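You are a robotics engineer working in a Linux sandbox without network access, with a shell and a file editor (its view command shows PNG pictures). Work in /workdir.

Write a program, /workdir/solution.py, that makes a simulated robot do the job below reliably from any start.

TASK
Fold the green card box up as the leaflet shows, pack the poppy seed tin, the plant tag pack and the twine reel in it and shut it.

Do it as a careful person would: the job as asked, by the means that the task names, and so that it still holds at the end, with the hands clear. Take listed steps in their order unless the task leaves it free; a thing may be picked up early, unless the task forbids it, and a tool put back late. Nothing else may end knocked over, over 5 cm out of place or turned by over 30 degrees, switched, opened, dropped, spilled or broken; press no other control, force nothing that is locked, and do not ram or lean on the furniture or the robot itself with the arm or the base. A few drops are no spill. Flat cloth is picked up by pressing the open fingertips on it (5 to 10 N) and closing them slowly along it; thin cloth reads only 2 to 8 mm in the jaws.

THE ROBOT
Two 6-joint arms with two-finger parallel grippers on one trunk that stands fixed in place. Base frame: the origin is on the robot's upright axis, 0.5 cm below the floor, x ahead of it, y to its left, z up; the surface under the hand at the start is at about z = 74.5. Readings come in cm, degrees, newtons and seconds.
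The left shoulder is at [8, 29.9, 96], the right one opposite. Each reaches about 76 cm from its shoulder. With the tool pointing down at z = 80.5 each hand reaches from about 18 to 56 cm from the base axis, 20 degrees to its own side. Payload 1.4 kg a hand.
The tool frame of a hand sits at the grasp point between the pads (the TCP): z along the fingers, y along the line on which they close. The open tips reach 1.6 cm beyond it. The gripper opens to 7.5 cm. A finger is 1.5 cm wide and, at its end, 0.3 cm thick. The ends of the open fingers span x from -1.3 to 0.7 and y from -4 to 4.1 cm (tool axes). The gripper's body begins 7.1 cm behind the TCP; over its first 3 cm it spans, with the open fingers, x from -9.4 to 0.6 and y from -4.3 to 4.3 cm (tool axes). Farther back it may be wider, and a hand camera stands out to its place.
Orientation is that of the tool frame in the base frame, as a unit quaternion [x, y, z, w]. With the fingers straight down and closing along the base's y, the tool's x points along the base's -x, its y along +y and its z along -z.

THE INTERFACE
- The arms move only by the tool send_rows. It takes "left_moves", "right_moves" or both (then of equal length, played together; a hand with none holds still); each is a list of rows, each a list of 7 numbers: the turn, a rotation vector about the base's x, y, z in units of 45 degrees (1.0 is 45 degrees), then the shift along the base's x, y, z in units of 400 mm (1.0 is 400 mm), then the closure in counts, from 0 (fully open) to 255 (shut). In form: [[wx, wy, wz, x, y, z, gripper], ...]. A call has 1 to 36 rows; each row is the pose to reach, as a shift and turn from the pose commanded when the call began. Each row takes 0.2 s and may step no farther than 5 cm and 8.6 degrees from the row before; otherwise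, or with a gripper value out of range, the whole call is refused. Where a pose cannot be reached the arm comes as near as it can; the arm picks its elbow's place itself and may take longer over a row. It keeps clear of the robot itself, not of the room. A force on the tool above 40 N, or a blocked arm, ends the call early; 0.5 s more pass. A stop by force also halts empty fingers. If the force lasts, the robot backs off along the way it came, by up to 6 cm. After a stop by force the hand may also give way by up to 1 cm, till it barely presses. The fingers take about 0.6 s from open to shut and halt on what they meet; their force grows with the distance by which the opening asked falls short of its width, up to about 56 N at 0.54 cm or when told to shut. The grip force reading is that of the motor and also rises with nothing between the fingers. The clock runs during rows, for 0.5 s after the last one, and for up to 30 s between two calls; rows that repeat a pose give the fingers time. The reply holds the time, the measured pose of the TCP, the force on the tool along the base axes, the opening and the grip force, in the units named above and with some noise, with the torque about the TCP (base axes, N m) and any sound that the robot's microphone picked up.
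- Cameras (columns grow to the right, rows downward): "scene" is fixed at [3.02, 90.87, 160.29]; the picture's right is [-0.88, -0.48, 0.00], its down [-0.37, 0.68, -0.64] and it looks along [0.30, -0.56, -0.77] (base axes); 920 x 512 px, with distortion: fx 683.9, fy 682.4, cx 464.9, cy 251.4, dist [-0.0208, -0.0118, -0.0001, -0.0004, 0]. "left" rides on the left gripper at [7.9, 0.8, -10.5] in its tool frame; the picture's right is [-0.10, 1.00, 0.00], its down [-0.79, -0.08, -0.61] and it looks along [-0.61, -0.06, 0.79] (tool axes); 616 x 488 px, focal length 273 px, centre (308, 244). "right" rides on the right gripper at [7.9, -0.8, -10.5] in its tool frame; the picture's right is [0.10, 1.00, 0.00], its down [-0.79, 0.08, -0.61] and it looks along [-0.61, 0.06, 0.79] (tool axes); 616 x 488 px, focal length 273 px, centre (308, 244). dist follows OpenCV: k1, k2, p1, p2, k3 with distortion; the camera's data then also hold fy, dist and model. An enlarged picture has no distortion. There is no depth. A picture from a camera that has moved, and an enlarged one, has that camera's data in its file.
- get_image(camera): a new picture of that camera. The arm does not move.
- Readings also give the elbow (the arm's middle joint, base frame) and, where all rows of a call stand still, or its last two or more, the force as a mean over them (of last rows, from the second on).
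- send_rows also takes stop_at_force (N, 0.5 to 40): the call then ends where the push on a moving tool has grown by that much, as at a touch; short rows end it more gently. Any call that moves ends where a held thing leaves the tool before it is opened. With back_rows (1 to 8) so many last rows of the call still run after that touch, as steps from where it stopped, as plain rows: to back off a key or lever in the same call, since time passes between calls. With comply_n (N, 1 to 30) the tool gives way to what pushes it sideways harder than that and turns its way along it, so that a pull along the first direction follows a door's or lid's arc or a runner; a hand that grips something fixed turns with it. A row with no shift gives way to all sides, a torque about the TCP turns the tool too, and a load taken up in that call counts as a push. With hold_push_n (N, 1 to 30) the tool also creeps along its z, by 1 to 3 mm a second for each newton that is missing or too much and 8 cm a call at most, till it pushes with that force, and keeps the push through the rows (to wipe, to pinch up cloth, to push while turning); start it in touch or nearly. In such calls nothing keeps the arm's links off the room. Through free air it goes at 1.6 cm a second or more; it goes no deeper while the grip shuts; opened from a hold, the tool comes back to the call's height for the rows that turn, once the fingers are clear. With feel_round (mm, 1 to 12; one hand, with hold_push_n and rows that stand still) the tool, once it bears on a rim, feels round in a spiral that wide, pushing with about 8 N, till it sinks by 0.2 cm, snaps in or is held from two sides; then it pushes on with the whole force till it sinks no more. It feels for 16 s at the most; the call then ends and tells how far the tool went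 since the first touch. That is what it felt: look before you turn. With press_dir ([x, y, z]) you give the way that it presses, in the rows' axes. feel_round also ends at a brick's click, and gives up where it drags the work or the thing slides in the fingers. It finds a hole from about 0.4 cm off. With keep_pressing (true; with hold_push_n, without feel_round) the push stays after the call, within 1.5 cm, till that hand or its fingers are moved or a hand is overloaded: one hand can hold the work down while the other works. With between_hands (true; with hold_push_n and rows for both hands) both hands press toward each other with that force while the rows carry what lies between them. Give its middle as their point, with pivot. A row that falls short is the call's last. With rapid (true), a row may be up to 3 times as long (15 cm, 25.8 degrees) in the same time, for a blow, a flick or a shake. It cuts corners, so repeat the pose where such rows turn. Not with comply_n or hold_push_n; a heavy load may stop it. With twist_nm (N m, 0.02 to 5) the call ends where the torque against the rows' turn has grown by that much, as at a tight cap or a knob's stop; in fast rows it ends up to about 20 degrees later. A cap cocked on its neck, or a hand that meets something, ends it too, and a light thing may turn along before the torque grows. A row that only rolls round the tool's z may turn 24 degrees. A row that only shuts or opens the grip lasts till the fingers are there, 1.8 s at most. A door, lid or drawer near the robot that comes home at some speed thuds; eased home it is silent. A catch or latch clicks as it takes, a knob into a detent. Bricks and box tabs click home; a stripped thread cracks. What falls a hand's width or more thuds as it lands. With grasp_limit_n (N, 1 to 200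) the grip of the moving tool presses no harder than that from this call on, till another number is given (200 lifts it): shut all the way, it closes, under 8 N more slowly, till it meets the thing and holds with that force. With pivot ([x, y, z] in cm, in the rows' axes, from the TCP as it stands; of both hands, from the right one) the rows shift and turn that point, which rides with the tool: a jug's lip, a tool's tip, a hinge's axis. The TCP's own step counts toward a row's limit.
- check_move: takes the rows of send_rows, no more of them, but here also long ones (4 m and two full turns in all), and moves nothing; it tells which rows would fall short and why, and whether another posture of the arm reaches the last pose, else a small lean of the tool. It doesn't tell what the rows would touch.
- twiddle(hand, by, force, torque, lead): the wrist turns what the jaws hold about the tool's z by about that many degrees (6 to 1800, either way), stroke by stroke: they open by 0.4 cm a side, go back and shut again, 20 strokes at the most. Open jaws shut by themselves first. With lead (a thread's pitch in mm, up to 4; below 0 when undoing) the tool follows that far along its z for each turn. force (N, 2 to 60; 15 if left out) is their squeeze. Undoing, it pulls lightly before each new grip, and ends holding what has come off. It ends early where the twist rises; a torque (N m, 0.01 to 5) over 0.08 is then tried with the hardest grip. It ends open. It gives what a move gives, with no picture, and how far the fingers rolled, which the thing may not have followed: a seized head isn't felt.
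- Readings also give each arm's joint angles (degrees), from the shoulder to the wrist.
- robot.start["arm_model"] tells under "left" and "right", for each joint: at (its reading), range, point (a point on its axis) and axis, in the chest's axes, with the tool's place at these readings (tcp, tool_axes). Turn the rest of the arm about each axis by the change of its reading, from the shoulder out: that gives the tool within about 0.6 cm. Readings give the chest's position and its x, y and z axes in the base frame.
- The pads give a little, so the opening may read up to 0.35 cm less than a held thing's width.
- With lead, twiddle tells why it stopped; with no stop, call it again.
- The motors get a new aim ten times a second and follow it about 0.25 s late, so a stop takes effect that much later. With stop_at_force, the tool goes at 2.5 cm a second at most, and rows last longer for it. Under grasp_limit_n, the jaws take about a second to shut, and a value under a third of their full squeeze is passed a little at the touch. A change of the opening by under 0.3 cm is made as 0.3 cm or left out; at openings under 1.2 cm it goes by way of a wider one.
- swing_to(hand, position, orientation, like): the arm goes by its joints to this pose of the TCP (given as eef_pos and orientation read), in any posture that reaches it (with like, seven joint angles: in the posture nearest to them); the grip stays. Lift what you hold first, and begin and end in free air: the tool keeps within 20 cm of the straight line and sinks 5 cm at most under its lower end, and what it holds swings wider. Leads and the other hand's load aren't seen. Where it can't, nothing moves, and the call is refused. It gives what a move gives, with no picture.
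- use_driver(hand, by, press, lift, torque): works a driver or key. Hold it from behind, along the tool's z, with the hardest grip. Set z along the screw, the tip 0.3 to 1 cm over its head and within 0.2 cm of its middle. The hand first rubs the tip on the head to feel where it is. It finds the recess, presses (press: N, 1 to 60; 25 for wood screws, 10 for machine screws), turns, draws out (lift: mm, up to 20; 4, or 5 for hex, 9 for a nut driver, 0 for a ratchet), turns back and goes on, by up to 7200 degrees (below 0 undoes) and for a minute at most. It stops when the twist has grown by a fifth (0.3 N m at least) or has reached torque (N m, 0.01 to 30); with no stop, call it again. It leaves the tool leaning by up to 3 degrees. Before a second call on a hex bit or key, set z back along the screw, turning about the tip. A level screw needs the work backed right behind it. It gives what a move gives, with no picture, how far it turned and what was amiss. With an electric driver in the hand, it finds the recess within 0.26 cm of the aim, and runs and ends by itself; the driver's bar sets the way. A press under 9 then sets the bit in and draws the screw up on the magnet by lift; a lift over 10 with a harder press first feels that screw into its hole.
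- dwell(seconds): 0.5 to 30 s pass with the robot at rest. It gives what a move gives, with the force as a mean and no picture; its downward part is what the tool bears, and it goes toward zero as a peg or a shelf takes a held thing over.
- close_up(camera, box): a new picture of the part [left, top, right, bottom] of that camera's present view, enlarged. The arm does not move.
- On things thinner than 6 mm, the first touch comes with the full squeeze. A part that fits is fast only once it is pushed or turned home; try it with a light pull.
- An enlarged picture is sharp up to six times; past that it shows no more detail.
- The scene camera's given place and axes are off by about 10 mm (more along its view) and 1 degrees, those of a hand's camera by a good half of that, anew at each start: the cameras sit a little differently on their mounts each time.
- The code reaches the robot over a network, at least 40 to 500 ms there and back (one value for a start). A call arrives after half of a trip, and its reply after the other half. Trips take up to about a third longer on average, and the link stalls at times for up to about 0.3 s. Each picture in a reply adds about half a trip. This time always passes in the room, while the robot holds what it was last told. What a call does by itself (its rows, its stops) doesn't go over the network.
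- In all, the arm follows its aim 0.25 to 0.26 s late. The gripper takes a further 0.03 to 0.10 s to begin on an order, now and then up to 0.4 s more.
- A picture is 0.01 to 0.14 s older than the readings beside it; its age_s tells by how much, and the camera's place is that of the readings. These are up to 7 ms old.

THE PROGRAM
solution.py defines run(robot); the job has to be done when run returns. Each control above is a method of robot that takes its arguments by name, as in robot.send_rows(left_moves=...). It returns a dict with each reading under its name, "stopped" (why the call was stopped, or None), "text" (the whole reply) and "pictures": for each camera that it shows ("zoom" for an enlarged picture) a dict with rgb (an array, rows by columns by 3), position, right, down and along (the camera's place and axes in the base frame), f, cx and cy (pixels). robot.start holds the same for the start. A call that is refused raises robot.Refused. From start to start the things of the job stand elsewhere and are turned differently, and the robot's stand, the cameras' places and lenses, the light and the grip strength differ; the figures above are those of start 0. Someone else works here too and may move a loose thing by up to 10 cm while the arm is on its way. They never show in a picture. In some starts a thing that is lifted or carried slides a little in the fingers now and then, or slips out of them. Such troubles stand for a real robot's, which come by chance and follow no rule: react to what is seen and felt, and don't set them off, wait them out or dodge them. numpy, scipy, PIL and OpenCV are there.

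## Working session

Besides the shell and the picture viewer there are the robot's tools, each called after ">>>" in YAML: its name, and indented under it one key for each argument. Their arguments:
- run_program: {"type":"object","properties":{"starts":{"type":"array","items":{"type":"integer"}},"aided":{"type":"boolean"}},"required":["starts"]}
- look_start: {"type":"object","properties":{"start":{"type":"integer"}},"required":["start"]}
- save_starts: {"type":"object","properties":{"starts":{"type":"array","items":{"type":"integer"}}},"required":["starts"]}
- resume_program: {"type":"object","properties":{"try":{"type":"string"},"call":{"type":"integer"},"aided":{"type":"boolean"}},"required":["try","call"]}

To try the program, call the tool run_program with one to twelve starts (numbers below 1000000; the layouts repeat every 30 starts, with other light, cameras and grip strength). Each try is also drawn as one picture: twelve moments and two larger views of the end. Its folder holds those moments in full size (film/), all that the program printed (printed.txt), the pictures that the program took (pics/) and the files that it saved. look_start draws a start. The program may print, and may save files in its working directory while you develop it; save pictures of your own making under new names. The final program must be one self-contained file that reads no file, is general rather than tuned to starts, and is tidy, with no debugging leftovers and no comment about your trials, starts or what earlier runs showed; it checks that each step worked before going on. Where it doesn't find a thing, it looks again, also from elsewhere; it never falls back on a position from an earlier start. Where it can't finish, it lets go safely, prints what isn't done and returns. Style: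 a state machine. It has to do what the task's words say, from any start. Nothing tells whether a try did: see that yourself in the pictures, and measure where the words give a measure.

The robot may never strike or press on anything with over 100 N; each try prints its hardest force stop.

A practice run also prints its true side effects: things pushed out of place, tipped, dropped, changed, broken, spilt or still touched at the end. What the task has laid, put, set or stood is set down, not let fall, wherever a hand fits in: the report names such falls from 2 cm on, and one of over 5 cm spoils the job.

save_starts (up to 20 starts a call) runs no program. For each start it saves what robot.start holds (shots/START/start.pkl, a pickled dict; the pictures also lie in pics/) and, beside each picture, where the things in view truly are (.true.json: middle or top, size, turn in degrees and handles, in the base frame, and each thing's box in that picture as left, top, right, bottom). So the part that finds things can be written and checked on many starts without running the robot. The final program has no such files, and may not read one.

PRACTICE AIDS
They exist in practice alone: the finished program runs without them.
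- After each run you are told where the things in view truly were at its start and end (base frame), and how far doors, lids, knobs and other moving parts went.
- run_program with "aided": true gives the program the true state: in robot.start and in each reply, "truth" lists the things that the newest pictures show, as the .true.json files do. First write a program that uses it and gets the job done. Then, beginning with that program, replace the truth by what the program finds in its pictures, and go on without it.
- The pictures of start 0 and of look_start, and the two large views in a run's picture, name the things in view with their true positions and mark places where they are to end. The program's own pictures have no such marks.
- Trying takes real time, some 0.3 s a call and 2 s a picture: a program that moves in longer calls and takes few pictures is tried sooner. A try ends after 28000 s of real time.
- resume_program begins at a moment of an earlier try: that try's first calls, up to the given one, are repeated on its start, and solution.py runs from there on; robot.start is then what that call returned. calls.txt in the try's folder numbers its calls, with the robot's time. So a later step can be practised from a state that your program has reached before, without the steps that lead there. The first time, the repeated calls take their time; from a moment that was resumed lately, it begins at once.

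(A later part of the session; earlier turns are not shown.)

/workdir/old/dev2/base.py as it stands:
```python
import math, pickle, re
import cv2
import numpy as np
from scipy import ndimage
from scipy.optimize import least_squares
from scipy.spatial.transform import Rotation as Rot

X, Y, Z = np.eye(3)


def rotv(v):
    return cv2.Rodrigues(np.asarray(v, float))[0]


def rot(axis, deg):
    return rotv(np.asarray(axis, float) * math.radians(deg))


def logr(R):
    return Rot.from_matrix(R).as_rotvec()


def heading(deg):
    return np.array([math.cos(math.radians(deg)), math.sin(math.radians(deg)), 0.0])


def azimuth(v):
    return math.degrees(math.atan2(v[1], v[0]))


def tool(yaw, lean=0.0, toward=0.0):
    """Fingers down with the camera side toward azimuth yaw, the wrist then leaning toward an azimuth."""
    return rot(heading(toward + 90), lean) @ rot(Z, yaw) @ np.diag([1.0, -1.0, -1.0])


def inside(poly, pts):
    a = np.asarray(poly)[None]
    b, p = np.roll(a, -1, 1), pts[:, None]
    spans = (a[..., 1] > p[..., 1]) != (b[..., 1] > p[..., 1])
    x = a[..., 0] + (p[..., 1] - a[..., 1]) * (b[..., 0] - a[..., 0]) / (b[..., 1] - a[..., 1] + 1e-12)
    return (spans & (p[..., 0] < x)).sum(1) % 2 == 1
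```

```bash
cd /workdir && cat dev/base.py dev/kin.py dev/model.py
```

```text
import copy
import math
import re

import cv2
import numpy as np
from scipy import ndimage
from scipy.optimize import least_squares
from scipy.spatial.transform import Rotation as Rot

X, Y, Z = np.eye(3)


def rotv(v):
    return cv2.Rodrigues(np.asarray(v, float))[0]


def rot(axis, deg):
    return rotv(np.asarray(axis, float) * math.radians(deg))


def logr(R):
    return Rot.from_matrix(R).as_rotvec()


def heading(deg):
    return np.array([math.cos(math.radians(deg)), math.sin(math.radians(deg)), 0.0])


def azimuth(v):
    return math.degrees(math.atan2(v[1], v[0]))


def tool(yaw, lean=0.0, toward=0.0):
    """Fingers down with the camera side toward azimuth yaw, the wrist then leaning toward an azimuth."""
    return rot(heading(toward + 90), lean) @ rot(Z, yaw) @ np.diag([1.0, -1.0, -1.0])


def inside(poly, pts):
    a = np.asarray(poly)[None]
    b, p = np.roll(a, -1, 1), pts[:, None]
    spans = (a[..., 1] > p[..., 1]) != (b[..., 1] > p[..., 1])
    x = a[..., 0] + (p[..., 1] - a[..., 1]) * (b[..., 0] - a[..., 0]) / (b[..., 1] - a[..., 1] + 1e-12)
    return (spans & (p[..., 0] < x)).sum(1) % 2 == 1


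SIDE = {"left": 1.0, "right": -1.0}
LOW = np.array([-148.0, -88, 2, -88, 2, -118])
HIGH = np.array([173.0, 118, 175, 88, 178, 118])
FORE = math.hypot(24.5, 6.0)
FORE_ANG = math.atan2(6.0, 24.5)
def Rx(a): c, s = math.cos(a), math.sin(a); return np.array([[1, 0, 0], [0, c, -s], [0, s, c]])
def Ry(a): c, s = math.cos(a), math.sin(a); return np.array([[c, 0, s], [0, 1, 0], [-s, 0, c]])
def Rz(a): c, s = math.cos(a), math.sin(a); return np.array([[c, -s, 0], [s, c, 0], [0, 0, 1]])
def joints_of(r, h):
    return np.delete(np.array(r[h + "_joint angles"], float), 2)
def fk(h, q, full=False):
    s = SIDE[h]; a = np.radians(np.asarray(q) - [0, 0, 90, 0, 90, 0])
    R = Rz(-s * a[0]); p0 = np.array([6.0, 30 * s, 96]); p1 = p0 + R @ [2.0, 0, 0]
    ay = R[:, 1]
    R = R @ Ry(a[1]); p2 = p1 + R @ [0, 0, 26.4]
    R = R @ Ry(a[2]); p3 = p2 + R @ [24.5, 0, 6]
    R = R @ Ry(a[3]); p4 = p3 + R @ [7.4, 0, 0]
    a5 = s * R[:, 2]
    R = R @ Rz(s * a[4]) @ Rx(-s * a[5])
    p = p4 + R @ [16.63, 0, -4.4]
    T = R @ Ry(math.pi / 2)
    if full:
        return p, T, np.array([p0, p1, p2, p3, p4, p4]), np.array([-s * Z, ay, ay, ay, a5, -s * R[:, 0]])
    return p, T
def ik(h, p, T):
    """Joint angles for a tool pose and the least margin (degrees) to a joint's limit."""
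    s = SIDE[h]
    w = p - 16.63 * T[:, 2] - 4.4 * T[:, 0] - [6.0, 30 * s, 96]
    yaw = math.atan2(w[1], w[0])
    R = Rz(-yaw) @ T @ Ry(-math.pi / 2)
    pitch = math.atan2(-R[2, 0], R[0, 0])
    if pitch < -math.pi / 2: pitch += 2 * math.pi
    side = math.asin(max(-1, min(1, R[1, 0])))
    M = Rz(-side) @ Ry(-pitch) @ R
    roll = math.atan2(M[2, 1], M[1, 1])
    r = math.hypot(w[0], w[1]) - 2 - 7.4 * math.cos(pitch); z = w[2] + 7.4 * math.sin(pitch)
    d = math.hypot(r, z)
    c = (d * d - 26.4 ** 2 - FORE ** 2) / (2 * 26.4 * FORE)
    if abs(c) >= 1: return None, -abs(d - 26.4 - FORE) * 3 - 10
    bend = math.acos(c)
    q2 = math.atan2(r, z) - math.atan2(FORE * math.sin(bend), 26.4 + FORE * c)
    q3 = bend - math.pi / 2 + FORE_ANG
    q = np.degrees([-s * yaw, q2, q3, pitch - q2 - q3, s * side, -s * roll]) + [0, 0, 90, 0, 90, 0]
    return q, min(np.min(q - LOW), np.min(HIGH - q), math.degrees(bend) - 10)
HALF = 0.15
def mirror(poly):
    return [(u, -v) for u, v in poly][::-1]
def both(half):
    return half + mirror(half)
_SIDE = [(6.32, 9.66), (6.32, 14.39), (-6.32, 14.39), (-6.32, 9.66)]
_FEAR = [(-6.32, 10.01), (-6.32, 14.19), (-10.25, 14.19), (-12.23, 13.17), (-12.23, 10.01)]
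_BEAR = [(11.7, 10.01), (11.7, 13.22), (9.7, 14.2), (6.32, 14.2), (6.32, 10.01)]
_WING = [(22.97, 9.24), (21.44, 13.17), (16.25, 13.17), (14.83, 12.49), (13.57, 11.71), (12.65, 10.87), (12.14, 10.01), (11.96, 9.24)]
# name: parent, a point of the crease, its axis, outline (counter-clockwise, in the flat blank)
PANELS = {
    "base": (None, None, None, both([(6.66, 9.66), (-6.66, 9.66)])),
    "side+": ("base", (0, 9.66), (1, 0), _SIDE),
    "side-": ("base", (0, -9.66), (-1, 0), mirror(_SIDE)),
    "fear+": ("side+", (-6.32, 0), (0, 1), _FEAR),
    "fear-": ("side-", (-6.32, 0), (0, 1), mirror(_FEAR)),
    "bear+": ("side+", (6.32, 0), (0, -1), _BEAR),
    "bear-": ("side-", (6.32, 0), (0, -1), mirror(_BEAR)),
    "front": ("base", (-6.66, 0), (0, 1), both([(-6.66, 9.8), (-11.36, 9.8)])),
    "top": ("front", (-11.36, 0), (0, 1), both([(-11.36, 9.38), (-12.04, 9.35)])),
    "inner": ("top", (-12.04, 0), (0, 1), both([(-12.04, 9.35), (-16.41, 9.07), (-16.41, 7.04), (-16.71, 6.89), (-16.71, 3.74), (-16.41, 3.57)])),
    "back": ("base", (6.66, 0), (0, -1), both([(11.37, 9.66), (6.66, 9.66)])),
    "lid": ("back", (11.37, 0), (0, -1), both([(23.71, 9.24), (11.37, 9.24)])),
    "wing+": ("lid", (0, 9.24), (1, 0), _WING),
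    "wing-": ("lid", (0, -9.24), (-1, 0), mirror(_WING)),
    "tuck": ("lid", (23.71, 0), (0, -1), both([(27.53, 7.61), (23.71, 8.75)])),
}
NAMES = list(PANELS)


def chain(name):
    return [name] + chain(PANELS[name][0]) if PANELS[name][0] else []


HANGS_ON = np.array([[crease in chain(name) for crease in NAMES] for name in NAMES])


class Box:
    """Pose of the base panel and the angle of every crease."""

    def __init__(self, R, p, angles=None):
        self.R, self.p = R, p
        self.angles = dict(angles or dict.fromkeys(PANELS, 0.0))

    def but(self, angles, keep="base"):
        """The box with some creases at other angles while one panel keeps its place."""
        box = Box(self.R, self.p, {**self.angles, **angles})
        (R0, p0), (R1, p1) = self.frame(keep), box.frame(keep)
        return Box(R0 @ R1.T @ self.R, p0 + R0 @ R1.T @ (self.p - p1), box.angles)

    def moved(self, shift=0.0, turn=0.0):
        return Box(rot(Z, turn) @ self.R, self.p + shift, self.angles)

    def at(self, u, v, z=0.0):
        return self.p + self.R @ [u, v, z]

    def frame(self, name):
        """Turn and shift that take a point of the flat blank to where this panel has it."""
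        parent, point, axis, _ = PANELS[name]
        if parent is None:
            return self.R, self.p
        R, p = self.frame(parent)
        turn, c = rot([*axis, 0], self.angles[name]), np.array([*point, 0.0])
        return R @ turn, p + R @ (c - turn @ c)

    def on(self, name, u, v, z=0.0):
        R, p = self.frame(name)
        return p + R @ [u, v, z]

    def creases(self):
        """Axis and a point of every panel's crease."""
        rows = [(self.frame(name)[0] @ [*axis, 0], self.on(name, *point)) if point else (Z, self.p) for name, (_, point, axis, _) in PANELS.items()]
        return map(np.array, zip(*rows))
```

```bash
cd /workdir && cat dev/see.py dev/arm.py
```

```text
# ---------------------------------------------------------------- seeing the box

class View:
    """A picture with its camera's axes R (right, down, along) and place p."""

    def __init__(s, pic, R=None, p=None):
        s.rgb, s.f, s.centre = pic["rgb"], pic["f"], np.array([pic["cx"], pic["cy"]]) - 0.5
        s.R = np.array([pic["right"], pic["down"], pic["along"]], float).T if R is None else R
        s.p = np.array(pic["position"], float) if p is None else p
        red, green, _ = cv2.split(cv2.GaussianBlur(s.rgb.astype("f4"), (0, 0), 0.8))
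        s.excess, s.light = green - red, green + red + 20

    def pixels(s, points):
        d = (points - s.p) @ s.R
        return d[..., :2] / np.maximum(d[..., 2:], 0.1) * s.f + s.centre

    def read(s, image, pixels):
        xy = np.clip(pixels, -9, 9999).astype("f4")
        return cv2.remap(image, xy[..., 0], xy[..., 1], cv2.INTER_LINEAR)

    def shows(s, pixels, border=4):
        return ((pixels > border) & (pixels < np.array(s.rgb.shape[1::-1]) - 1 - border)).all(-1)

    def nudged(s, change):
        """The same picture from a camera turned about a point 14 cm ahead (degrees) and shifted."""
        view = copy.copy(s)
        view.R = rotv(np.radians(change[:3])) @ s.R
        view.p = s.p + 14 * (s.R[:, 2] - view.R[:, 2]) + change[3:]
        return view


def outline_samples():
    """Points along every panel's outline: panel, place, outward normal, and the crease there (-1 at a cut, -2 at a slit)."""
    rows = []
    for i, name in enumerate(NAMES):
        poly = np.array(PANELS[name][3])
        for a, b in zip(poly, np.roll(poly, -1, 0)):
            length = np.linalg.norm(b - a)
            normal, count = np.array([b[1] - a[1], a[0] - b[0]]) / length, int(length / 0.4)
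            for t in (np.arange(count) + 0.5) / max(count, 1):
                p, crease = a + (b - a) * t, -1
                for j, other in enumerate(NAMES):
                    near, far = inside(PANELS[other][3], p + np.outer([0.05, 0.5], normal))
                    if near and (PANELS[name][0] == other or PANELS[other][0] == name):
                        crease = max(i, j)
                    elif (near or far) and crease == -1:
                        crease = -2
                rows.append((i, [*p, 0], [*normal, 0], crease))
    return [np.array(column) for column in zip(*rows)]


EDGE_PANEL, EDGE_POINT, EDGE_NORMAL, EDGE_CREASE = outline_samples()


def visible_edges(box, view):
    """The outline points at which this view should show green card ending: their numbers, places, pixels and normals."""
    Rs, ps = map(np.array, zip(*[box.frame(name) for name in NAMES]))
    eyes = np.einsum("ki,kij->kj", view.p - ps, Rs)
    R, eye = Rs[EDGE_PANEL], eyes[EDGE_PANEL] - EDGE_POINT
    points = ps[EDGE_PANEL] + np.einsum("nij,nj->ni", R, EDGE_POINT + HALF * np.sign(eye[:, 2:]) * Z)
    normals = np.einsum("nij,nj->ni", R, EDGE_NORMAL)
    folds = np.array([box.angles[name] for name in NAMES] + [max(box.angles.values()), 180])[EDGE_CREASE]
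    pixels = view.pixels(points)
    seen = (folds > 45) & ((EDGE_CREASE < 0) | (eye[:, 2] < 0)) & view.shows(pixels) & (np.abs(eye[:, 2]) > 0.08 * np.linalg.norm(eye, axis=1))
    for k, name in enumerate(NAMES):
        local = (points - ps[k]) @ Rs[k]
        behind = np.flatnonzero(seen & (local[:, 2] * np.sign(eyes[k, 2]) < -0.05) & (EDGE_PANEL != k))
        local = local[behind]
        seen[behind] &= ~inside(PANELS[name][3], (local + (eyes[k] - local) * local[:, 2:] / (local[:, 2:] - eyes[k, 2]))[:, :2])
    points, pixels, normals = points[seen], pixels[seen], normals[seen]
    along = view.pixels(points + 0.01 * np.cross(R[seen, :, 2], normals)) - pixels
    out = along[:, ::-1] * [1, -1] / (np.linalg.norm(along, axis=1)[:, None] + 1e-9)
    out *= np.sign(((view.pixels(points + 0.01 * normals) - pixels) * out).sum(1))[:, None]
    return np.flatnonzero(seen), points, pixels, out


def green_ends(view, pixels, out, reach):
    """How far out from each pixel the green ends; infinite where it doesn't within reach."""
    steps = np.arange(-reach - 2.5, reach + 2.51, 0.5)
    line = pixels[:, None] + out[:, None] * steps[:, None]
    excess, light = view.read(view.excess, line), view.read(view.light, line)
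    slope = excess[:, 2:-6] - excess[:, 6:-2]
    before, after, steps = excess[:, 1:-9], excess[:, 8:-2], steps[5:-5]
    ends = (slope[:, 1:-1] >= np.maximum(slope[:, :-2], slope[:, 2:])) & (slope[:, 1:-1] > 3)
    ends &= (before > 0.08 * light[:, 1:-9]) & (after < 0.65 * before) & view.shows(line[:, 5:-5])
    cost = np.where(ends, np.abs(steps) / reach + np.clip(after / (np.abs(before) + 1), 0, 1), np.inf)
    return np.where(ends.any(1), steps[cost.argmin(1)], np.inf)


def fit_box(views, box, pose=(2, 2, 0.01, 5), creases=None, camera=(0.3, 0.15), reaches=(24, 16, 10, 6, 4, 3, 3)):
    """Fit the model's outline to the views. pose, creases and camera say how far each may be off (cm, degrees).

    Returns the box, the views with corrected cameras, and for each panel how many outline points fit and were looked for."""
    spread = np.r_[pose, [(creases or {}).get(name, 0.01) for name in NAMES], np.tile(np.repeat(camera, 3), len(views))]
    x, first = np.zeros(len(spread)), 4 + len(NAMES)

    def state():
        angles = {name: box.angles[name] + d for name, d in zip(NAMES, x[4:first])}
        return Box(rot(Z, x[3]) @ box.R, box.p + x[:3], angles), [v.nudged(c) for v, c in zip(views, x[first:].reshape(-1, 6))]
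    for reach in reaches:
        now, cameras = state()
        axes, pivots = now.creases()
        rows, errors, panels = [np.zeros((0, len(x)))], [np.zeros(0)], [np.zeros(0, int)]
        for k, view in enumerate(cameras):
            index, points, pixels, out = visible_edges(now, view)
            if len(index) == 0:
                continue
            d = (points - view.p) @ view.R
            pull = np.c_[out, -(out * d[:, :2]).sum(1) / d[:, 2]] * view.f / d[:, 2:] @ view.R.T
            J = np.zeros((len(index), len(x)))
            J[:, :3], J[:, 3] = pull, np.radians(np.cross(points - now.p, pull)[:, 2])
            J[:, 4:first] = np.radians((np.cross(points[:, None] - pivots, pull[:, None]) * axes).sum(2)) * HANGS_ON[EDGE_PANEL[index]]
            J[:, first + 6 * k:first + 6 * k + 6] = -np.c_[np.radians(np.cross(points - view.p - 14 * view.R[:, 2], pull)), pull]
            rows.append(J), errors.append(green_ends(view, pixels, out, reach)), panels.append(EDGE_PANEL[index])
        error, panel = np.concatenate(errors), np.concatenate(panels)
        J, e, step = np.vstack(rows)[np.isfinite(error)], error[np.isfinite(error)], np.zeros(len(x))
        for width in reach * np.array([1, 0.6, 0.4, 0.4]):
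            weight = 1 / (1 + ((e - J @ step) / width) ** 2) ** 2 / (reach / 2) ** 2
            step = np.linalg.solve((J.T * weight) @ J + np.diag(spread ** -2.0), (J.T * weight) @ e - x / spread ** 2)
        x = x + step
    return (*state(), np.bincount(panel, np.abs(error) < 1.6, len(NAMES)), np.bincount(panel, minlength=len(NAMES)))


def search_box(views, box, turns):
    """The shift and turn on the table at which the box's silhouette covers most green."""
    cell, corner = 0.5, np.array([-15.0, -50.0])
    grid = np.stack(np.meshgrid(np.arange(240), np.arange(300)), -1) * cell + corner
    maps = []
    for view in views:
        evidence = np.where(view.excess > 0.1 * view.light, 1.0, -1.0 * (view.light > 160)).astype("f4")
        maps.append(view.read(evidence, view.pixels(np.dstack([grid, np.full(grid.shape[:2], box.p[2])]))))
    best = -np.inf, box
    for turn in turns:
        trial, score = box.moved(turn=turn), 0
        for view, evidence in zip(views, maps):
            shape = np.zeros((141, 141), "f4")
            for name in NAMES:
                rays = np.array([trial.on(name, *c) for c in PANELS[name][3]]) - view.p
                flat = (view.p + rays * (box.p[2] - view.p[2]) / np.minimum(rays[:, 2:], -1) - box.p)[:, :2]
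                cv2.fillPoly(shape, [np.round(flat / cell + 70).astype("i4")], 1)
            score = score + cv2.matchTemplate(evidence, 1.5 * shape - 0.5 * cv2.dilate(shape, np.ones((9, 9))), cv2.TM_CCORR)
        _, top, _, place = cv2.minMaxLoc(score)
        if top > best[0]:
            best = top, trial.moved(np.r_[corner + (np.array(place) + 70) * cell - box.p[:2], 0])
    return best[1]


def finger_tips(views):
    """Pixels of the two open fingertips, which stay dark in all pictures of a hand's camera."""
    bright = np.max([cv2.GaussianBlur(view.rgb.max(2).astype("f4"), (0, 0), 0.6) for view in views], 0)
    tips = []
    for left in (207, 355):
        part = cv2.resize(bright[180:260, left:left + 50], None, fx=8, fy=8, interpolation=cv2.INTER_CUBIC)
        labels, _ = ndimage.label(part < (np.percentile(part[480:], 15) + np.median(part[:200])) / 2)
        ys, xs = np.nonzero(labels == np.bincount(labels[-8:].ravel(), minlength=2)[1:].argmax() + 1)
        tips.append([left + (xs[ys < ys.min() + 20].mean() + 0.5) / 8, 180 + (np.sort(ys)[10] + 0.5) / 8])
    return np.array(tips)

TIP = np.array([0.15, 0.0, 1.55])
LAG = np.array([0.2, 1.2, 0.8, 0.7, 0.65, 0.85])
STIFF = np.array([80.0, 80, 80, 10, 10, 10]) / 1.1
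CAM_R = {h: Rot.from_matrix(np.array([[-0.0974 * s, 0.9952, 0], [-0.787, -0.0768 * s, -0.6122], [-0.6093, -0.0597 * s, 0.7907]]).T).as_matrix() for h, s in SIDE.items()}
CAM_P = {h: np.array([7.9, 0.785 * s, -10.39]) for h, s in SIDE.items()}
TIP_MARKS = np.array([[0.68, -3.85, 1.52], [0.68, 3.85, 1.52]])


def finger_surface():
    """Points on the finger whose pad faces -y, from the middle of the pad's end."""
    pts = []
    for depth in np.arange(0, 7.01, 0.2):
        back = np.interp(depth, [0, 2, 4, 6, 7], [-0.4, -1.6, -3.0, -6.0, -9.4])
        thick = np.interp(depth, [0, 2.5, 6.5], [0.28, 0.7, 2.5])
        for x in np.linspace(back, 0.6, 3 + int(2 * (0.6 - back))):
            pts += [(x - TIP[0], 0, -depth), (x - TIP[0], thick, -depth)]
    return np.array(pts)


FINGER = finger_surface()


class Unreachable(Exception):
    pass


class Stopped(Exception):
    pass


class Arm:
    def __init__(s, bot, h):
        s.bot, s.name, s.side = bot, h, SIDE[h]
        s.off, s.mount = np.zeros(6), np.zeros(6)
        s.gap = min(7.5, bot.last[h + "_opening"])
        s.restart()

    def measured(s):
        r = s.bot.last
        return np.array(r[s.name + "_eef_pos"], float), Rot.from_quat(r[s.name + "_orientation"]).as_matrix()

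    def restart(s):
        s.cmd = s.measured()
        s.aim, s.way, s.force = s.q(), np.zeros(6), np.zeros(3)

    def q(s):
        return joints_of(s.bot.last, s.name)

    def tip(s, q=None):
        p, T = fk(s.name, (s.q() if q is None else q) + s.off)
        return p + T @ TIP, T

    def target(s):
        return s.tip(s.aim)

    def camera(s, q=None, off=None, mount=None):
        off = s.off if off is None else off
        m = s.mount if mount is None else mount
        p, T = fk(s.name, (s.q() if q is None else q) + off)
        return T @ rotv(np.radians(m[:3])) @ CAM_R[s.name], p + T @ (CAM_P[s.name] + m[3:])

    def margin(s, p, T):
        q, m = ik(s.name, p - T @ TIP, T)
        return m if q is None else min(m, np.min(q - s.off - LOW), np.min(HIGH - q + s.off))

    def solve(s, p, T):
        if s.margin(p, T) < 2:
            raise Unreachable(f"the {s.name} hand cannot reach {np.round(p)}")
        return ik(s.name, p - T @ TIP, T)[0] - s.off

    def plan(s, ways, step=2.5, turn=5.5):
        """Rows (joints, gap, force) through waypoints with p, R, gap, force; 'swing' goes by the joints."""
        q, gap, force, rows = s.aim, s.gap, s.force, []
        for w in ways:
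            p, R = s.tip(q)
            p1, R1, gap1, force1 = w.get("p", p), w.get("R", R), w.get("gap", gap), np.array(w.get("force", force), float)
            rv, q1 = logr(R1 @ R.T), s.solve(p1, R1)
            n = max(w.get("n", 1), np.linalg.norm(p1 - p) / step, math.degrees(np.linalg.norm(rv)) / turn)
            if w.get("swing"):
                n = max(n / 1.3, np.abs(q1 - q).max() / 7, 1)
            n = math.ceil(n - 1e-6)
            for t in np.arange(1, n + 1) / n:
                qt = q + (q1 - q) * t if w.get("swing") else s.solve(p + (p1 - p) * t, rotv(rv * t) @ R)
                rows.append((qt, gap + (gap1 - gap) * t, force + (force1 - force) * t))
                s.bot.planned(s, rows[-1], w)
            q, gap, force = q1, gap1, force1
        return rows

    def command(s, q, gap, force):
        """The pose to ask for so that the soft joints come to q and push with that force."""
        s.way = np.clip(s.way + (q - s.aim) / 0.15, -1, 1)
        s.aim, s.gap, s.force = q, gap, force
        p, T, points, axes = fk(s.name, q, True)
        torque = (axes * np.cross(p + T @ TIP - points, force)).sum(1) / 100
        asked = q + LAG * s.way + np.degrees(torque / STIFF)
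        return (*fk(s.name, np.clip(asked, LOW + 0.5, HIGH - 0.5)), 255 * (1 - gap / 7.5))

    def shortfall(s, along, free):
        """The push that is missing to bring the fingertips to their target."""
        p, T, points, axes = fk(s.name, s.aim, True)
        J = np.cross(axes, p + T @ TIP - points)
        J, error = J @ along * free, (s.target()[0] - s.tip()[0]) @ along * free
        return np.linalg.solve((J.T / STIFF) @ J / 100 + 0.02 * np.eye(3), error)

    def move(s, *ways, step=2.5, turn=5.5, **options):
        s.bot.play({s: s.plan(ways, step, turn)}, **options)


class Bot:
    def __init__(s, robot):
        s.robot, s.last = robot, robot.start
        s.left, s.right = Arm(s, "left"), Arm(s, "right")

    def planned(s, arm, row, way):
        pass

    def call(s, name, **args):
        return getattr(s.robot, name)(**args)

    def play(s, plans, rest=0, **options):
        """Send planned rows. Card that springs from between the fingers ends a call; the rest is then sent anew."""
        grips = {a: 255 * (1 - a.gap / 7.5) for a in (s.left, s.right)}
        goals = [{a: a.command(*rows[min(i, len(rows) - 1)]) for a, rows in plans.items()} for i in range(max(map(len, plans.values())) + rest)]
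        while goals:
            steps, last = [], {a: (*a.cmd, grips[a]) for a in goals[0]}
            for now in goals:
                change = {a: (now[a][0] - p, logr(now[a][1] @ R.T), now[a][2] - g) for a, (p, R, g) in last.items()}
                n = math.ceil(max(max(1, np.linalg.norm(dp) / 4.6, math.degrees(np.linalg.norm(dr)) / 8.2) for dp, dr, _ in change.values()) - 1e-6)
                for t in np.arange(1, n + 1) / n:
                    steps.append({a: (last[a][0] + dp * t, rotv(dr * t) @ last[a][1], last[a][2] + dg * t) for a, (dp, dr, dg) in change.items()})
                last = now
            moves, goals = {}, steps[36:]
            for a in last:
                part, (p0, R0) = [step[a] for step in steps[:36]], a.cmd
                moves[a.name + "_moves"] = [[*map(float, logr(R @ R0.T) * 4 / math.pi), *map(float, (p - p0) / 40), float(np.clip(g, 0, 255))] for p, R, g in part]
                a.cmd, grips[a] = part[-1][:2], part[-1][2]
            s.last = s.call("send_rows", **moves, **options)
            why = s.last["stopped"] or ("out of reach" in s.last["text"] and s.last["text"].split("as far as the arm can: ")[-1].split("\n")[0])
            row = why and re.search(r"row (\d+).*left the tool", why)
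            if row:
                goals, options = [{a: step.get(a, (*a.cmd, grips[a])) for a in grips} for step in steps[min(int(row[1]), len(steps) - 1):]], {}
                for a in grips:
                    a.cmd = a.measured()
            elif why:
                for a in grips:
                    a.restart()
                raise Stopped(why)

    def wait(s, seconds):
        s.last = s.call("dwell", seconds=seconds)

    def picture(s, camera):
        return s.call("get_image", camera=camera)["pictures"][camera]
```

```bash
cd /workdir && cat dev/ops.py
```

```text
def sided(name, s):
    return name + ("+" if s > 0 else "-")


def touch(box, panel, spot, T, gap=0.0, finger=0):
    """Tip place at which a finger (+1, -1, or 0 for both shut) bears on the outer face of a panel at spot."""
    R, p = box.frame(panel)
    pts = np.vstack([FINGER * [1, f, 1] for f in ((finger,) if finger else (1, -1))]) @ T.T @ R
    over = inside(PANELS[panel][3], pts[:, :2] + spot)
    depth = pts[over, 2].max() if over.any() else 0.0
    return p + R @ [*spot, -HALF - depth] - T[:, 1] * finger * gap / 2


class Moves:
    def T(s, arm, yaw, lean=0.0, toward=0.0, extra=0.0):
        """A hand posture in the box's frame, mirrored for the right arm and leaning extra toward its shoulder."""
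        home = azimuth([6 - s.box.p[0], 30 * arm.side - s.box.p[1]])
        return rot(heading(home + 90), extra) @ s.box.R @ tool(yaw * arm.side, lean, toward * arm.side)

    def within_reach(s, arm, make, most=35):
        """The waypoints make(extra) for the least extra lean that brings them all within reach."""
        for extra in range(0, most, 4):
            ways = make(extra)
            if min(arm.margin(w["p"], w["R"]) for w in ways) > 6:
                return ways
        raise Unreachable(f"the {arm.name} hand cannot reach the box")

    def above(s, p, height):
        return np.array([p[0], p[1], max(p[2], s.box.p[2] + height)])

    def travel(s, arm, way, height=9.0):
        """Waypoints that rise clear of the box, swing over and come down to way."""
        p, R = arm.target()
        return [dict(p=s.over(arm, p, R, height), force=np.zeros(3)),
                dict(p=s.over(arm, way["p"], way["R"], height), R=way["R"], gap=way.get("gap", 0), swing=True), way]

    def top(s):
        return max(9.0, 2 + max(s.box.on(name, *corner)[2] for name in PANELS for corner in PANELS[name][3]) - s.box.p[2])

    def park(s, arm):
        arm.move(*s.travel(arm, dict(p=np.array([30, 36 * arm.side, 97.0]), R=tool(180), gap=arm.gap), 14))

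    def over(s, arm, p, R, height):
        """The place above p, drawn in toward the shoulder as far as reach asks."""
        inward = heading(azimuth([6 - p[0], 30 * arm.side - p[1]]))
        places = [s.above(p, height) + inward * d for d in np.arange(0, 8, 0.5)]
        return next((q for q in places if arm.margin(q, R) > 4), places[0])

    def stand_by(s, arm):
        p = s.box.at(-4, arm.side * 19, 14)
        way, = s.within_reach(arm, lambda e: [dict(p=p, R=s.T(arm, 170, 15, 90, e), gap=arm.gap)])
        arm.move(*s.travel(arm, way, 11))

    def hold(s, arm, u=0.0, v=-1.0, posture=(180, 30, 90), force=24.0, brace=(0, 0), gap=0.0):
        """Press the base on to the table with shut fingertips."""
        p = s.box.at(u, arm.side * v, HALF + 0.15 + gap / 2 * math.sin(math.radians(posture[1])))
        way, = s.within_reach(arm, lambda e: [dict(p=p, R=s.T(arm, *posture, e), gap=gap)])
        arm.move(*s.travel(arm, dict(way, p=p + 1.2 * Z)), dict(way, n=2), dict(force=-force * Z, n=2), dict(force=s.box.R @ [*brace, -force]))

    def let_go(s, arm):
        arm.move(dict(force=np.zeros(3), n=2), dict(p=arm.target()[0] + 2 * Z, n=2))

    def prise(s, arm, panel, crease, spot, inward, posture, gap, push, lift, angle):
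        """Lift a flat panel by pressing a fingertip against its cut edge and carrying that edge up."""
        spot, inward = np.array(spot), np.array(inward, float)

        def make(extra):
            T, ahead = s.T(arm, *posture, extra), s.box.R @ [*inward, 0]
            ends = np.vstack([(FINGER[FINGER[:, 2] == 0] + [0, gap / 2, 0]) * [1, f, 1] for f in (1, -1)]) @ T.T
            ends = ends[ends[:, 2] < ends[:, 2].min() + 0.3]
            lead = ahead * (ends @ ahead).max() + Z * ends[:, 2].min()

            def way(th, along, z, force, n):
                box = s.box.but({crease: th})
                R, p = box.frame(panel)
                return dict(p=p + R @ [*(spot + inward * along), z] - lead, R=T, gap=gap, force=R @ force, n=n, box=box, axes=R)
            ways = [way(0, -0.55, 1.5, [0, 0, 0], 1), way(0, -0.55, -HALF, [0, 0, 0], 3), way(0, -0.55, -HALF, [0, 0, -4], 2),
                    way(0, 0.3, -HALF, [*inward * push, -3], 5), way(0, 0.3, -HALF, [*inward * push, 0], 4)]
            return ways + [way(th, 0.3, -HALF, [*inward * push, lift * min(1, th / 12)], 2) for th in np.arange(4, angle + 1, 4.0)]
        ways = s.within_reach(arm, make)
        arm.move(*s.travel(arm, ways[0]))
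        arm.move(*ways[1:3])
        arm.move(ways[3])
        arm.move(ways[4])
        s.note("bite", arm)
        s.follow(arm, ways[5:] + ways[-1:] * 2, 5, 3, None, (0, 0, 1))
        s.note("prise", arm)
        s.bot.wait(1.0)
        arm.move(dict(p=ways[-1]["p"] - s.box.R @ [*inward * 2.0, 0], force=np.zeros(3), n=3))

    def sweep(s, arm, panel, spot, states, posture, force, gap=0.0):
        """Waypoints at which a fingertip bears on spot while the box goes through these states (crease angles)."""
        states = [st if isinstance(st, dict) else {panel: st} for st in states]

        def make(extra):
            ways = []
            for state in states:
                box, th = s.box.but(state), state.get(panel)
                T, axes = s.T(arm, *(posture(th) if callable(posture) else posture), extra), box.frame(panel)[0]
                p = touch(box, panel, spot(th) if callable(spot) else spot, T, gap, -np.sign(gap * T[:, 1] @ axes[:, 2]))
                ways.append(dict(p=s.above(p, 0.35), R=T, gap=gap, force=axes[:, 2] * force, box=box, axes=axes))
            return ways
        return s.within_reach(arm, make)

    def follow(s, arm, ways, most=5.0, chunk=3, tag=None, free=(1, 1, 1)):
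        """Go through waypoints in short stages, adding up to most newtons where the card holds the fingers back."""
        more = np.zeros(3)
        for i in range(0, len(ways), chunk):
            part = ways[i:i + chunk]
            axes = part[-1]["axes"]
            for _ in range(4):
                arm.move(*[dict(w, force=w["force"] + w["axes"] @ more) for w in part])
                if tag: s.note(tag + str(more.round(1)), arm)
                more += 0.7 * arm.shortfall(axes, free)
                more *= min(1.0, most / (np.linalg.norm(more) + 1e-9))
                if (arm.target()[0] - arm.tip()[0]) @ axes[:, 2] < 0.6 or np.linalg.norm(more) > most - 0.01:
                    break
                part = [dict(part[-1], n=1)]

    def fold_side(s, arm):
        panel, sd = sided("side", arm.side), arm.side
        for i in range(3):
            s.prise(arm, panel, panel, (0, 14.39 * sd), (0, -sd), (180, 12, 90), 4.0, 11, 4.5, 40)
            s.look(arm, panel)
            if s.box.angles[panel] > 8 or DRY: break
        first = s.sweep(arm, panel, (0, 13.2 * sd), np.linspace(20, 65, 8), (180, 40, 90), 3)
        ways = s.sweep(arm, panel, (0, 12.7 * sd), np.linspace(20, 142, 19), (180, 40, 90), 3.5)
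        start = dict(p=s.box.at(0, 15.6 * sd, 0.6), R=ways[0]["R"], gap=0)
        under = [dict(p=s.box.at(0, 15.4 * sd, 0), force=-Z, n=2), dict(p=s.box.at(0, 13.9 * sd, 0), force=-s.box.R[:, 1] * sd * 3, n=3)]
        arm.move(*s.travel(arm, start, 4), *under)
        s.follow(arm, first, 5, 2)
        s.note("first", arm)
        arm.move(dict(ways[0], n=4, force=np.zeros(3)))
        s.follow(arm, ways[1:] + ways[-1:] * 6)
        s.bot.wait(4.0)
        arm.move(*[dict(w, force=np.zeros(3)) for w in ways[:4:-2]])
        s.expect({panel: 82})
        s.look(arm, panel)

    def fold_ear(s, arm, front):
        panel, sd = sided("fear" if front else "bear", arm.side), arm.side
        spot = lambda th: (-11.0 if front else 10.5, sd * np.interp(th, [0, 70], [10.5, 11.5]))
        posture = lambda th: (np.interp(th, [0, 45], [180, 222]), np.interp(th, [30, 75, 105], [12, 20, 10]), np.interp(th, [0, 70], [90, 155]))
        ways = s.sweep(arm, panel, spot, np.linspace(-15, 115, 14), posture, 0.7, 3.0)
        arm.move(*s.travel(arm, dict(ways[0], force=np.zeros(3), box=s.box)))
        s.follow(arm, ways[1:] + ways[-1:] * 2, 1, 3)
        s.bot.wait(2.0)
        arm.move(*[dict(w, force=np.zeros(3)) for w in ways[:6:-1]])
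        s.expect({panel: 68})
        s.look(arm, panel)

    def carried(s, panel, spot, T, boxes, **more):
        """Waypoints of a hand that has pinched a panel at spot, as the box goes through these states."""
        grip = s.box.frame(panel)[0].T @ T
        return [dict(p=box.on(panel, *spot), R=box.frame(panel)[0] @ grip, box=box, axes=box.frame(panel)[0], **more) for box in boxes]

    def tilt_front(s, arm):
        sd = arm.side
        panel, spot = sided("side", sd), (-4.2, 11.2 * sd)
        T = rot(s.box.R[:, 0], sd * (s.box.angles[panel] - 90)) @ s.T(arm, 180, 18, 0)
        ways = s.carried(panel, spot, T, [s.box.but({"front": th}, "front") for th in np.arange(0, 56, 5.0)], force=-4 * Z)
        arm.move(*s.travel(arm, dict(ways[0], gap=2.5, force=np.zeros(3))), dict(gap=0, n=3), rest=2)
        s.note("pinch", arm)
        arm.move(*ways)
        s.note("tilt", arm)
        s.bot.wait(3.0)
        arm.move(*ways[::-1], dict(force=np.zeros(3)), dict(gap=2.5, n=3))
        s.expect({"front": 22})
        s.look(arm, "front")

    def roll_front(s, arm):
        sd = arm.side
        spot = (-15.3, 5.3 * sd)

        def make(extra):
            T, ways = s.T(arm, 90, 33, 90, extra), []
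            finger = np.sign(T[:, 1] @ s.box.R[:, 0])
            for turn in np.arange(20, 271, 10.0):
                bend = max(np.interp(turn, [20, 50], [0, 10]), turn - 90)
                top = min(0.85 * bend, 90)
                box = s.box.but({"front": turn - bend, "top": top, "inner": bend - top})
                pad = touch(box, "inner", spot, T, 0, finger)
                reach = (s.box.R.T @ (pad - s.box.p))[0] + 6.81
                gap = 0.0 if turn < 90 else float(np.clip(reach + np.interp(turn, [180, 220], [1.0, 0]), 0, 7.5))
                normal = box.frame("inner")[0][:, 2]
                force = normal * np.interp(turn, [90, 120], [2, 4])
                if turn > 180:
                    force = -np.interp(turn, [190, 230, 270], [4.5, 5, 6]) * Z + s.box.R[:, 0] * 2
                ways.append(dict(p=s.above(pad - T[:, 1] * finger * gap / 2, 0.3), R=T, gap=gap, force=force, box=box, n=1 + (turn > 180), axes=box.frame('inner')[0]))
            return ways
        ways = s.within_reach(arm, make)
        start = dict(ways[0], p=ways[0]["p"] - s.box.R[:, 0] * 1.0, force=np.zeros(3), box=s.box)
        arm.move(*s.travel(arm, start, 6), grasp_limit_n=14)
        s.follow(arm, ways[:8], 4, 3)
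        other = s.other(arm)
        other.move(dict(p=other.target()[0] + s.box.R[:, 1] * sd * 1.1, gap=4.5, n=6), rest=3, grasp_limit_n=5)
        s.note("clamp", other)
        s.follow(arm, ways[8:17], 4, 3)
        other.move(dict(p=other.target()[0] + s.box.R[:, 1] * -sd * 0.5, gap=6.4, n=3), rest=1, grasp_limit_n=200)
        arm.move(*ways[17:23], rest=1)
        s.note("roll", arm)
        arm.move(dict(force=-9 * Z, n=2), rest=1)
        s.note("low", arm)
        arm.move(dict(p=s.box.at(-6.3, spot[1], 0.6), force=-3 * Z, gap=0, n=6), rest=5, grasp_limit_n=200)
        s.note("squeeze", arm)
        arm.move(dict(gap=0), rest=3, grasp_limit_n=9)
        s.note("ease", arm)
        arm.move(dict(gap=3.0, force=np.zeros(3), n=4), grasp_limit_n=200)
        s.expect({"front": 90, "top": 90, "inner": 90, "side+": 89, "side-": 89, "fear+": 90, "fear-": 90})
        s.look(arm, "inner")

    def lock_front(s, arm):
        T = s.T(arm, 90, 38, 160)
        p = s.box.at(-5.85, 3.0 * arm.side, 4.9) - T @ [-0.4, -0.75 * np.sign(T[:, 1] @ s.box.R[:, 0]), -2.6]
        arm.move(*s.travel(arm, dict(p=p + 1.5 * Z, R=T, gap=0), 7), dict(p=p, n=2))
        for f in (8, 16, 24):
            arm.move(dict(force=s.box.R @ [-0.2 * f, 0, -f], n=2), rest=1)
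            s.note("press", arm)
        s.bot.wait(3.0)
        s.let_go(arm)
        s.look(arm, "inner")


    def fold_back_ear(s, arm):
        panel = sided("bear", arm.side)
        ways = s.sweep(arm, panel, (10.0, arm.side * 12.0), np.linspace(-20, 140, 17), (180, 6, 90), 0.7)
        arm.move(*s.travel(arm, dict(ways[0], force=np.zeros(3), box=s.box)))
        s.follow(arm, ways[1:] + ways[-1:] * 2, 1, 3)
        s.note("ear", arm)
        s.bot.wait(3.0)
        arm.move(*[dict(w, force=np.zeros(3)) for w in ways[:7:-1]])
        s.expect({panel: 80})
        s.look(arm, panel)

    def pinch(s, arm, way, gap, via=()):
        """Come in from above, or along the fingers by way of other postures, and shut them on the card."""
        first, *more = [dict(p=w["p"] - 4.2 * w["R"][:, 2], R=w["R"], gap=gap) for w in via] or [dict(p=way["p"] + 4 * Z, R=way["R"], gap=gap)]
        arm.move(*s.travel(arm, first, s.top()), *more, dict(p=way["p"], n=4), dict(gap=0, n=5), rest=2)
        s.note("pinch", arm)

    def unpinch(s, arm, gap, out=Z):
        arm.move(dict(force=np.zeros(3)), dict(gap=gap, n=4), dict(p=arm.target()[0] + 4 * out, n=3))

    def tilt_back(s, arm):
        """Stand the box on its back wall; half way up it is drawn near, where the wrist can lean farthest."""
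        def ways(angles, places, press):
            steps = np.linspace(0, 1, 2 + int(abs(angles[1] - angles[0]) / 4 + abs(places[1] - places[0])))
            boxes = [s.box.but({"back": np.interp(t, (0, 1), angles)}, "back").moved(X * (np.interp(t, (0, 1), places) - x) + Z * 0.4 * (not press)) for t in steps]
            return s.carried(sided("side", arm.side), (2.5, 12.2 * arm.side), s.T(arm, 180, 51, 180), boxes, force=-press * Z)
        x = s.box.p[0]
        start, stand = ways((0, 52), (x, x), 3), [w for w in ways((32, 89), (28.5, 28.5), 4) if arm.margin(w["p"], w["R"]) > 4]
        s.pinch(arm, start[0], 2.5)
        arm.move(*start, *ways((52, 28), (x, x), 0), *ways((28, 32), (x, 28.5), 0))
        s.note("near", arm)
        arm.move(*stand, rest=1)
        s.note("tilt", arm)
        s.bot.wait(6.0)
        s.note("tilt", arm)
        arm.move(*stand[:3:-1], *ways((45, 45), (28.5, 37), 0), *ways((45, 0), (37, 37), 0))
        s.box = s.box.moved(X * (37 - x))
        s.expect({"back": 39})
        s.unpinch(arm, 2.5)
        s.look(arm, "back")

    def slide(s, arm, place, turn):
        """Take the box by its right side and slide it to a place and heading."""
        start, shift = azimuth(s.box.R[:, 0]), np.r_[place - s.box.p[:2], 0]
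        steps = np.linspace(0, 1, 2 + int(max(abs(turn - start) / 5, np.linalg.norm(shift))))
        boxes = [Box(rot(Z, start + (turn - start) * t), s.box.p + shift * t, s.box.angles) for t in steps]
        ways = s.within_reach(arm, lambda e: s.carried("side-", (0, -12.2), s.T(arm, 180, 0, 0, e), boxes))
        s.pinch(arm, ways[0], 2.5)
        arm.move(*ways, rest=1)
        s.box = boxes[-1]
        s.unpinch(arm, 2.5)
        s.look(arm, None)

    def fold_flap(s, arm, panel, spot, facing, last, sink=0.0, swivel=0.0):
        """Pinch a flap of the raised lid and turn it far over, while the box bears on the table."""
        out = np.cross(Z, [*PANELS[panel][2], 0])
        grip, back = np.array([np.cross(out, facing * Z), facing * Z, -out]).T, s.box.angles["back"]

        def way(th):
            t = (th - 30) / 117
            box = s.box.moved(turn=swivel * t).but({"back": back - sink * t}).but({"back": back, panel: th}, "back")
            return dict(p=box.on(panel, *spot), R=box.frame(panel)[0] @ grip, box=box)
        ways = [way(th) for th in np.linspace(30, last, 26)]
        ways = [w for w in ways if arm.margin(w['p'], w['R']) > 3]
        via = s.carried(panel, spot, s.box.frame(panel)[0] @ grip, [s.box.but({panel: th}) for th in (90, 70, 50, 30)])
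        s.pinch(arm, ways[0], 6.5, via)
        arm.move(*[dict(w, force=-Z) for w in ways])
        s.note("over", arm)
        s.bot.wait(15.0)
        arm.move(*ways[:13:-1])
        s.box = s.box.moved(turn=swivel / 2)
        s.expect({panel: 0.65 * (last - 5)})
        arm.move(*s.carried(panel, spot, s.box.frame(panel)[0] @ grip, [s.box]))
        s.unpinch(arm, 3.0, -arm.target()[1][:, 2])
        s.look(arm, panel)

    def pack(s, arm, foot, width, across, slot):
        """Carry a thing from its foot point to a slot of the box; across is the heading of its width, None if it is round."""
        places = foot + 0.45 * Z, s.box.at(*slot, HALF + 0.45)

        def make(extra):
            homes = [azimuth([6 - p[0], 30 * arm.side - p[1]]) for p in places]
            yaws = homes if across is None else [across + 90 * arm.side, azimuth(s.box.R[:, 0]) + 90 * arm.side]
            return [dict(p=p + up * Z, R=tool(yaw, extra, yaw)) for up in (0, 7) for p, yaw in zip(places, yaws)]
        take, put, lifted, over = s.within_reach(arm, make, 46)
        arm.move(*s.travel(arm, dict(take, p=take["p"] + 2.5 * Z, gap=min(7.5, width + 2.5))), dict(take, n=4), rest=1)
        arm.move(dict(gap=0, n=3), rest=4, grasp_limit_n=12)
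        s.note("grip", arm)
        arm.move(lifted, dict(over, swing=True), dict(put, p=put["p"] + 1.5 * Z, n=5), dict(put, force=-2 * Z, n=4), rest=1, step=1.5)
        s.note("put", arm)
        arm.move(dict(gap=width + 0.7, force=np.zeros(3), n=3), rest=2, grasp_limit_n=200)
        arm.move(over)

    def shut(s, arm, v=4.0):
        holder = s.other(arm)
        T = s.T(holder, 125, 55, 125)
        p = s.box.at(-6.2, holder.side * 9.0, 4.85) - T @ [0.45, 0, -0.6]
        holder.move(*s.travel(holder, dict(p=p + 1.5 * Z, R=T, gap=0), s.top()), dict(p=p, n=3), dict(force=-14 * Z, n=3))
        spot = (20.7, v * arm.side)

        def way(back, lid, tuck=None, lean=0.0, gap=7.5):
            box = s.box.but({"back": back, "lid": lid, "tuck": tuck or s.box.angles["tuck"]})
            far = box.on("lid", *spot, -HALF - 0.28 * 0) if lid else box.on("lid", 23.71, spot[1]) + s.box.R @ [HALF, 0, -3.4]
            if tuck:
                span = s.box.R.T @ (far - box.on("tuck", 26.5, spot[1], -HALF))
                lean, gap = math.degrees(math.atan2(span[2], span[0])), np.linalg.norm(span)
            T = s.T(arm, 90, lean, 180)
            normal = box.frame("lid")[0][:, 2]
            return dict(p=far - T[:, 1] * np.sign(T[:, 1] @ s.box.R[:, 0]) * gap / 2, R=T, gap=gap, box=box, axes=tool(0) if lid > 61 else box.frame("lid")[0],
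                        force=s.box.R @ [-0.7, 0, -2.3] if lid > 61 else normal * 2.3 if lid else -s.box.R[:, 0] * back / 70)
        ways = [way(b, 0, lean=np.interp(b, [30, 70], [10, 0])) for b in np.linspace(s.box.angles["back"], 90, 12)] + [way(90, th) for th in np.arange(4, 49, 4.0)]
        arm.move(*s.travel(arm, dict(ways[0], p=ways[0]["p"] + s.box.R[:, 0] * 1.5, force=np.zeros(3)), s.top()))
        s.follow(arm, ways[:12], 2, 4)
        s.note("up", arm)
        s.follow(arm, ways[12:], 2, 5)
        s.note("half", arm)
        arm.move(dict(way(90, 47, 120), n=8), rest=1)
        s.follow(arm, [way(90, 48, 120)], 3, 1)
        s.note("corner", arm)
        s.let_go(holder)
        holder.move(dict(p=s.box.at(-7, -19, 7.5), R=s.T(holder, 90, 52, 90)), dict(gap=7.5))
        s.note("free", holder, 1)
        for th in (57, 66, 75):
            s.follow(arm, [way(90, th + d, 120) for d in (-6, -3, 0)], 3, 3, None, (0, 0, 1))
            s.note("down", arm)
        arm.move(*[way(90, 76 + 5 * t, lean=43 * (1 - t), gap=3.1 + 2.9 * t) for t in np.linspace(0, 1, 9)])
        s.note('open', arm); s.update()
        for last, f in ((85, 2.3), (86.5, 2.3), (88, 2.3), (89, 2.3), (90, 2.3), (90, 5), (90, 10)):
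            arm.move(*[way(90, th, gap=6) for th in np.linspace(80, last, 8)], dict(force=-f * Z, n=2), rest=8)
            print('IN', last, f, [s.bot.angles().get(k) for k in ('back', 'lid', 'tuck', 'top', 'wing+', 'wing-')])
            arm.move(*[way(90, th, gap=6) for th in np.linspace(last, 78, 8)], rest=3)
            print('OUT', [s.bot.angles().get(k) for k in ('back', 'lid', 'tuck')])
```

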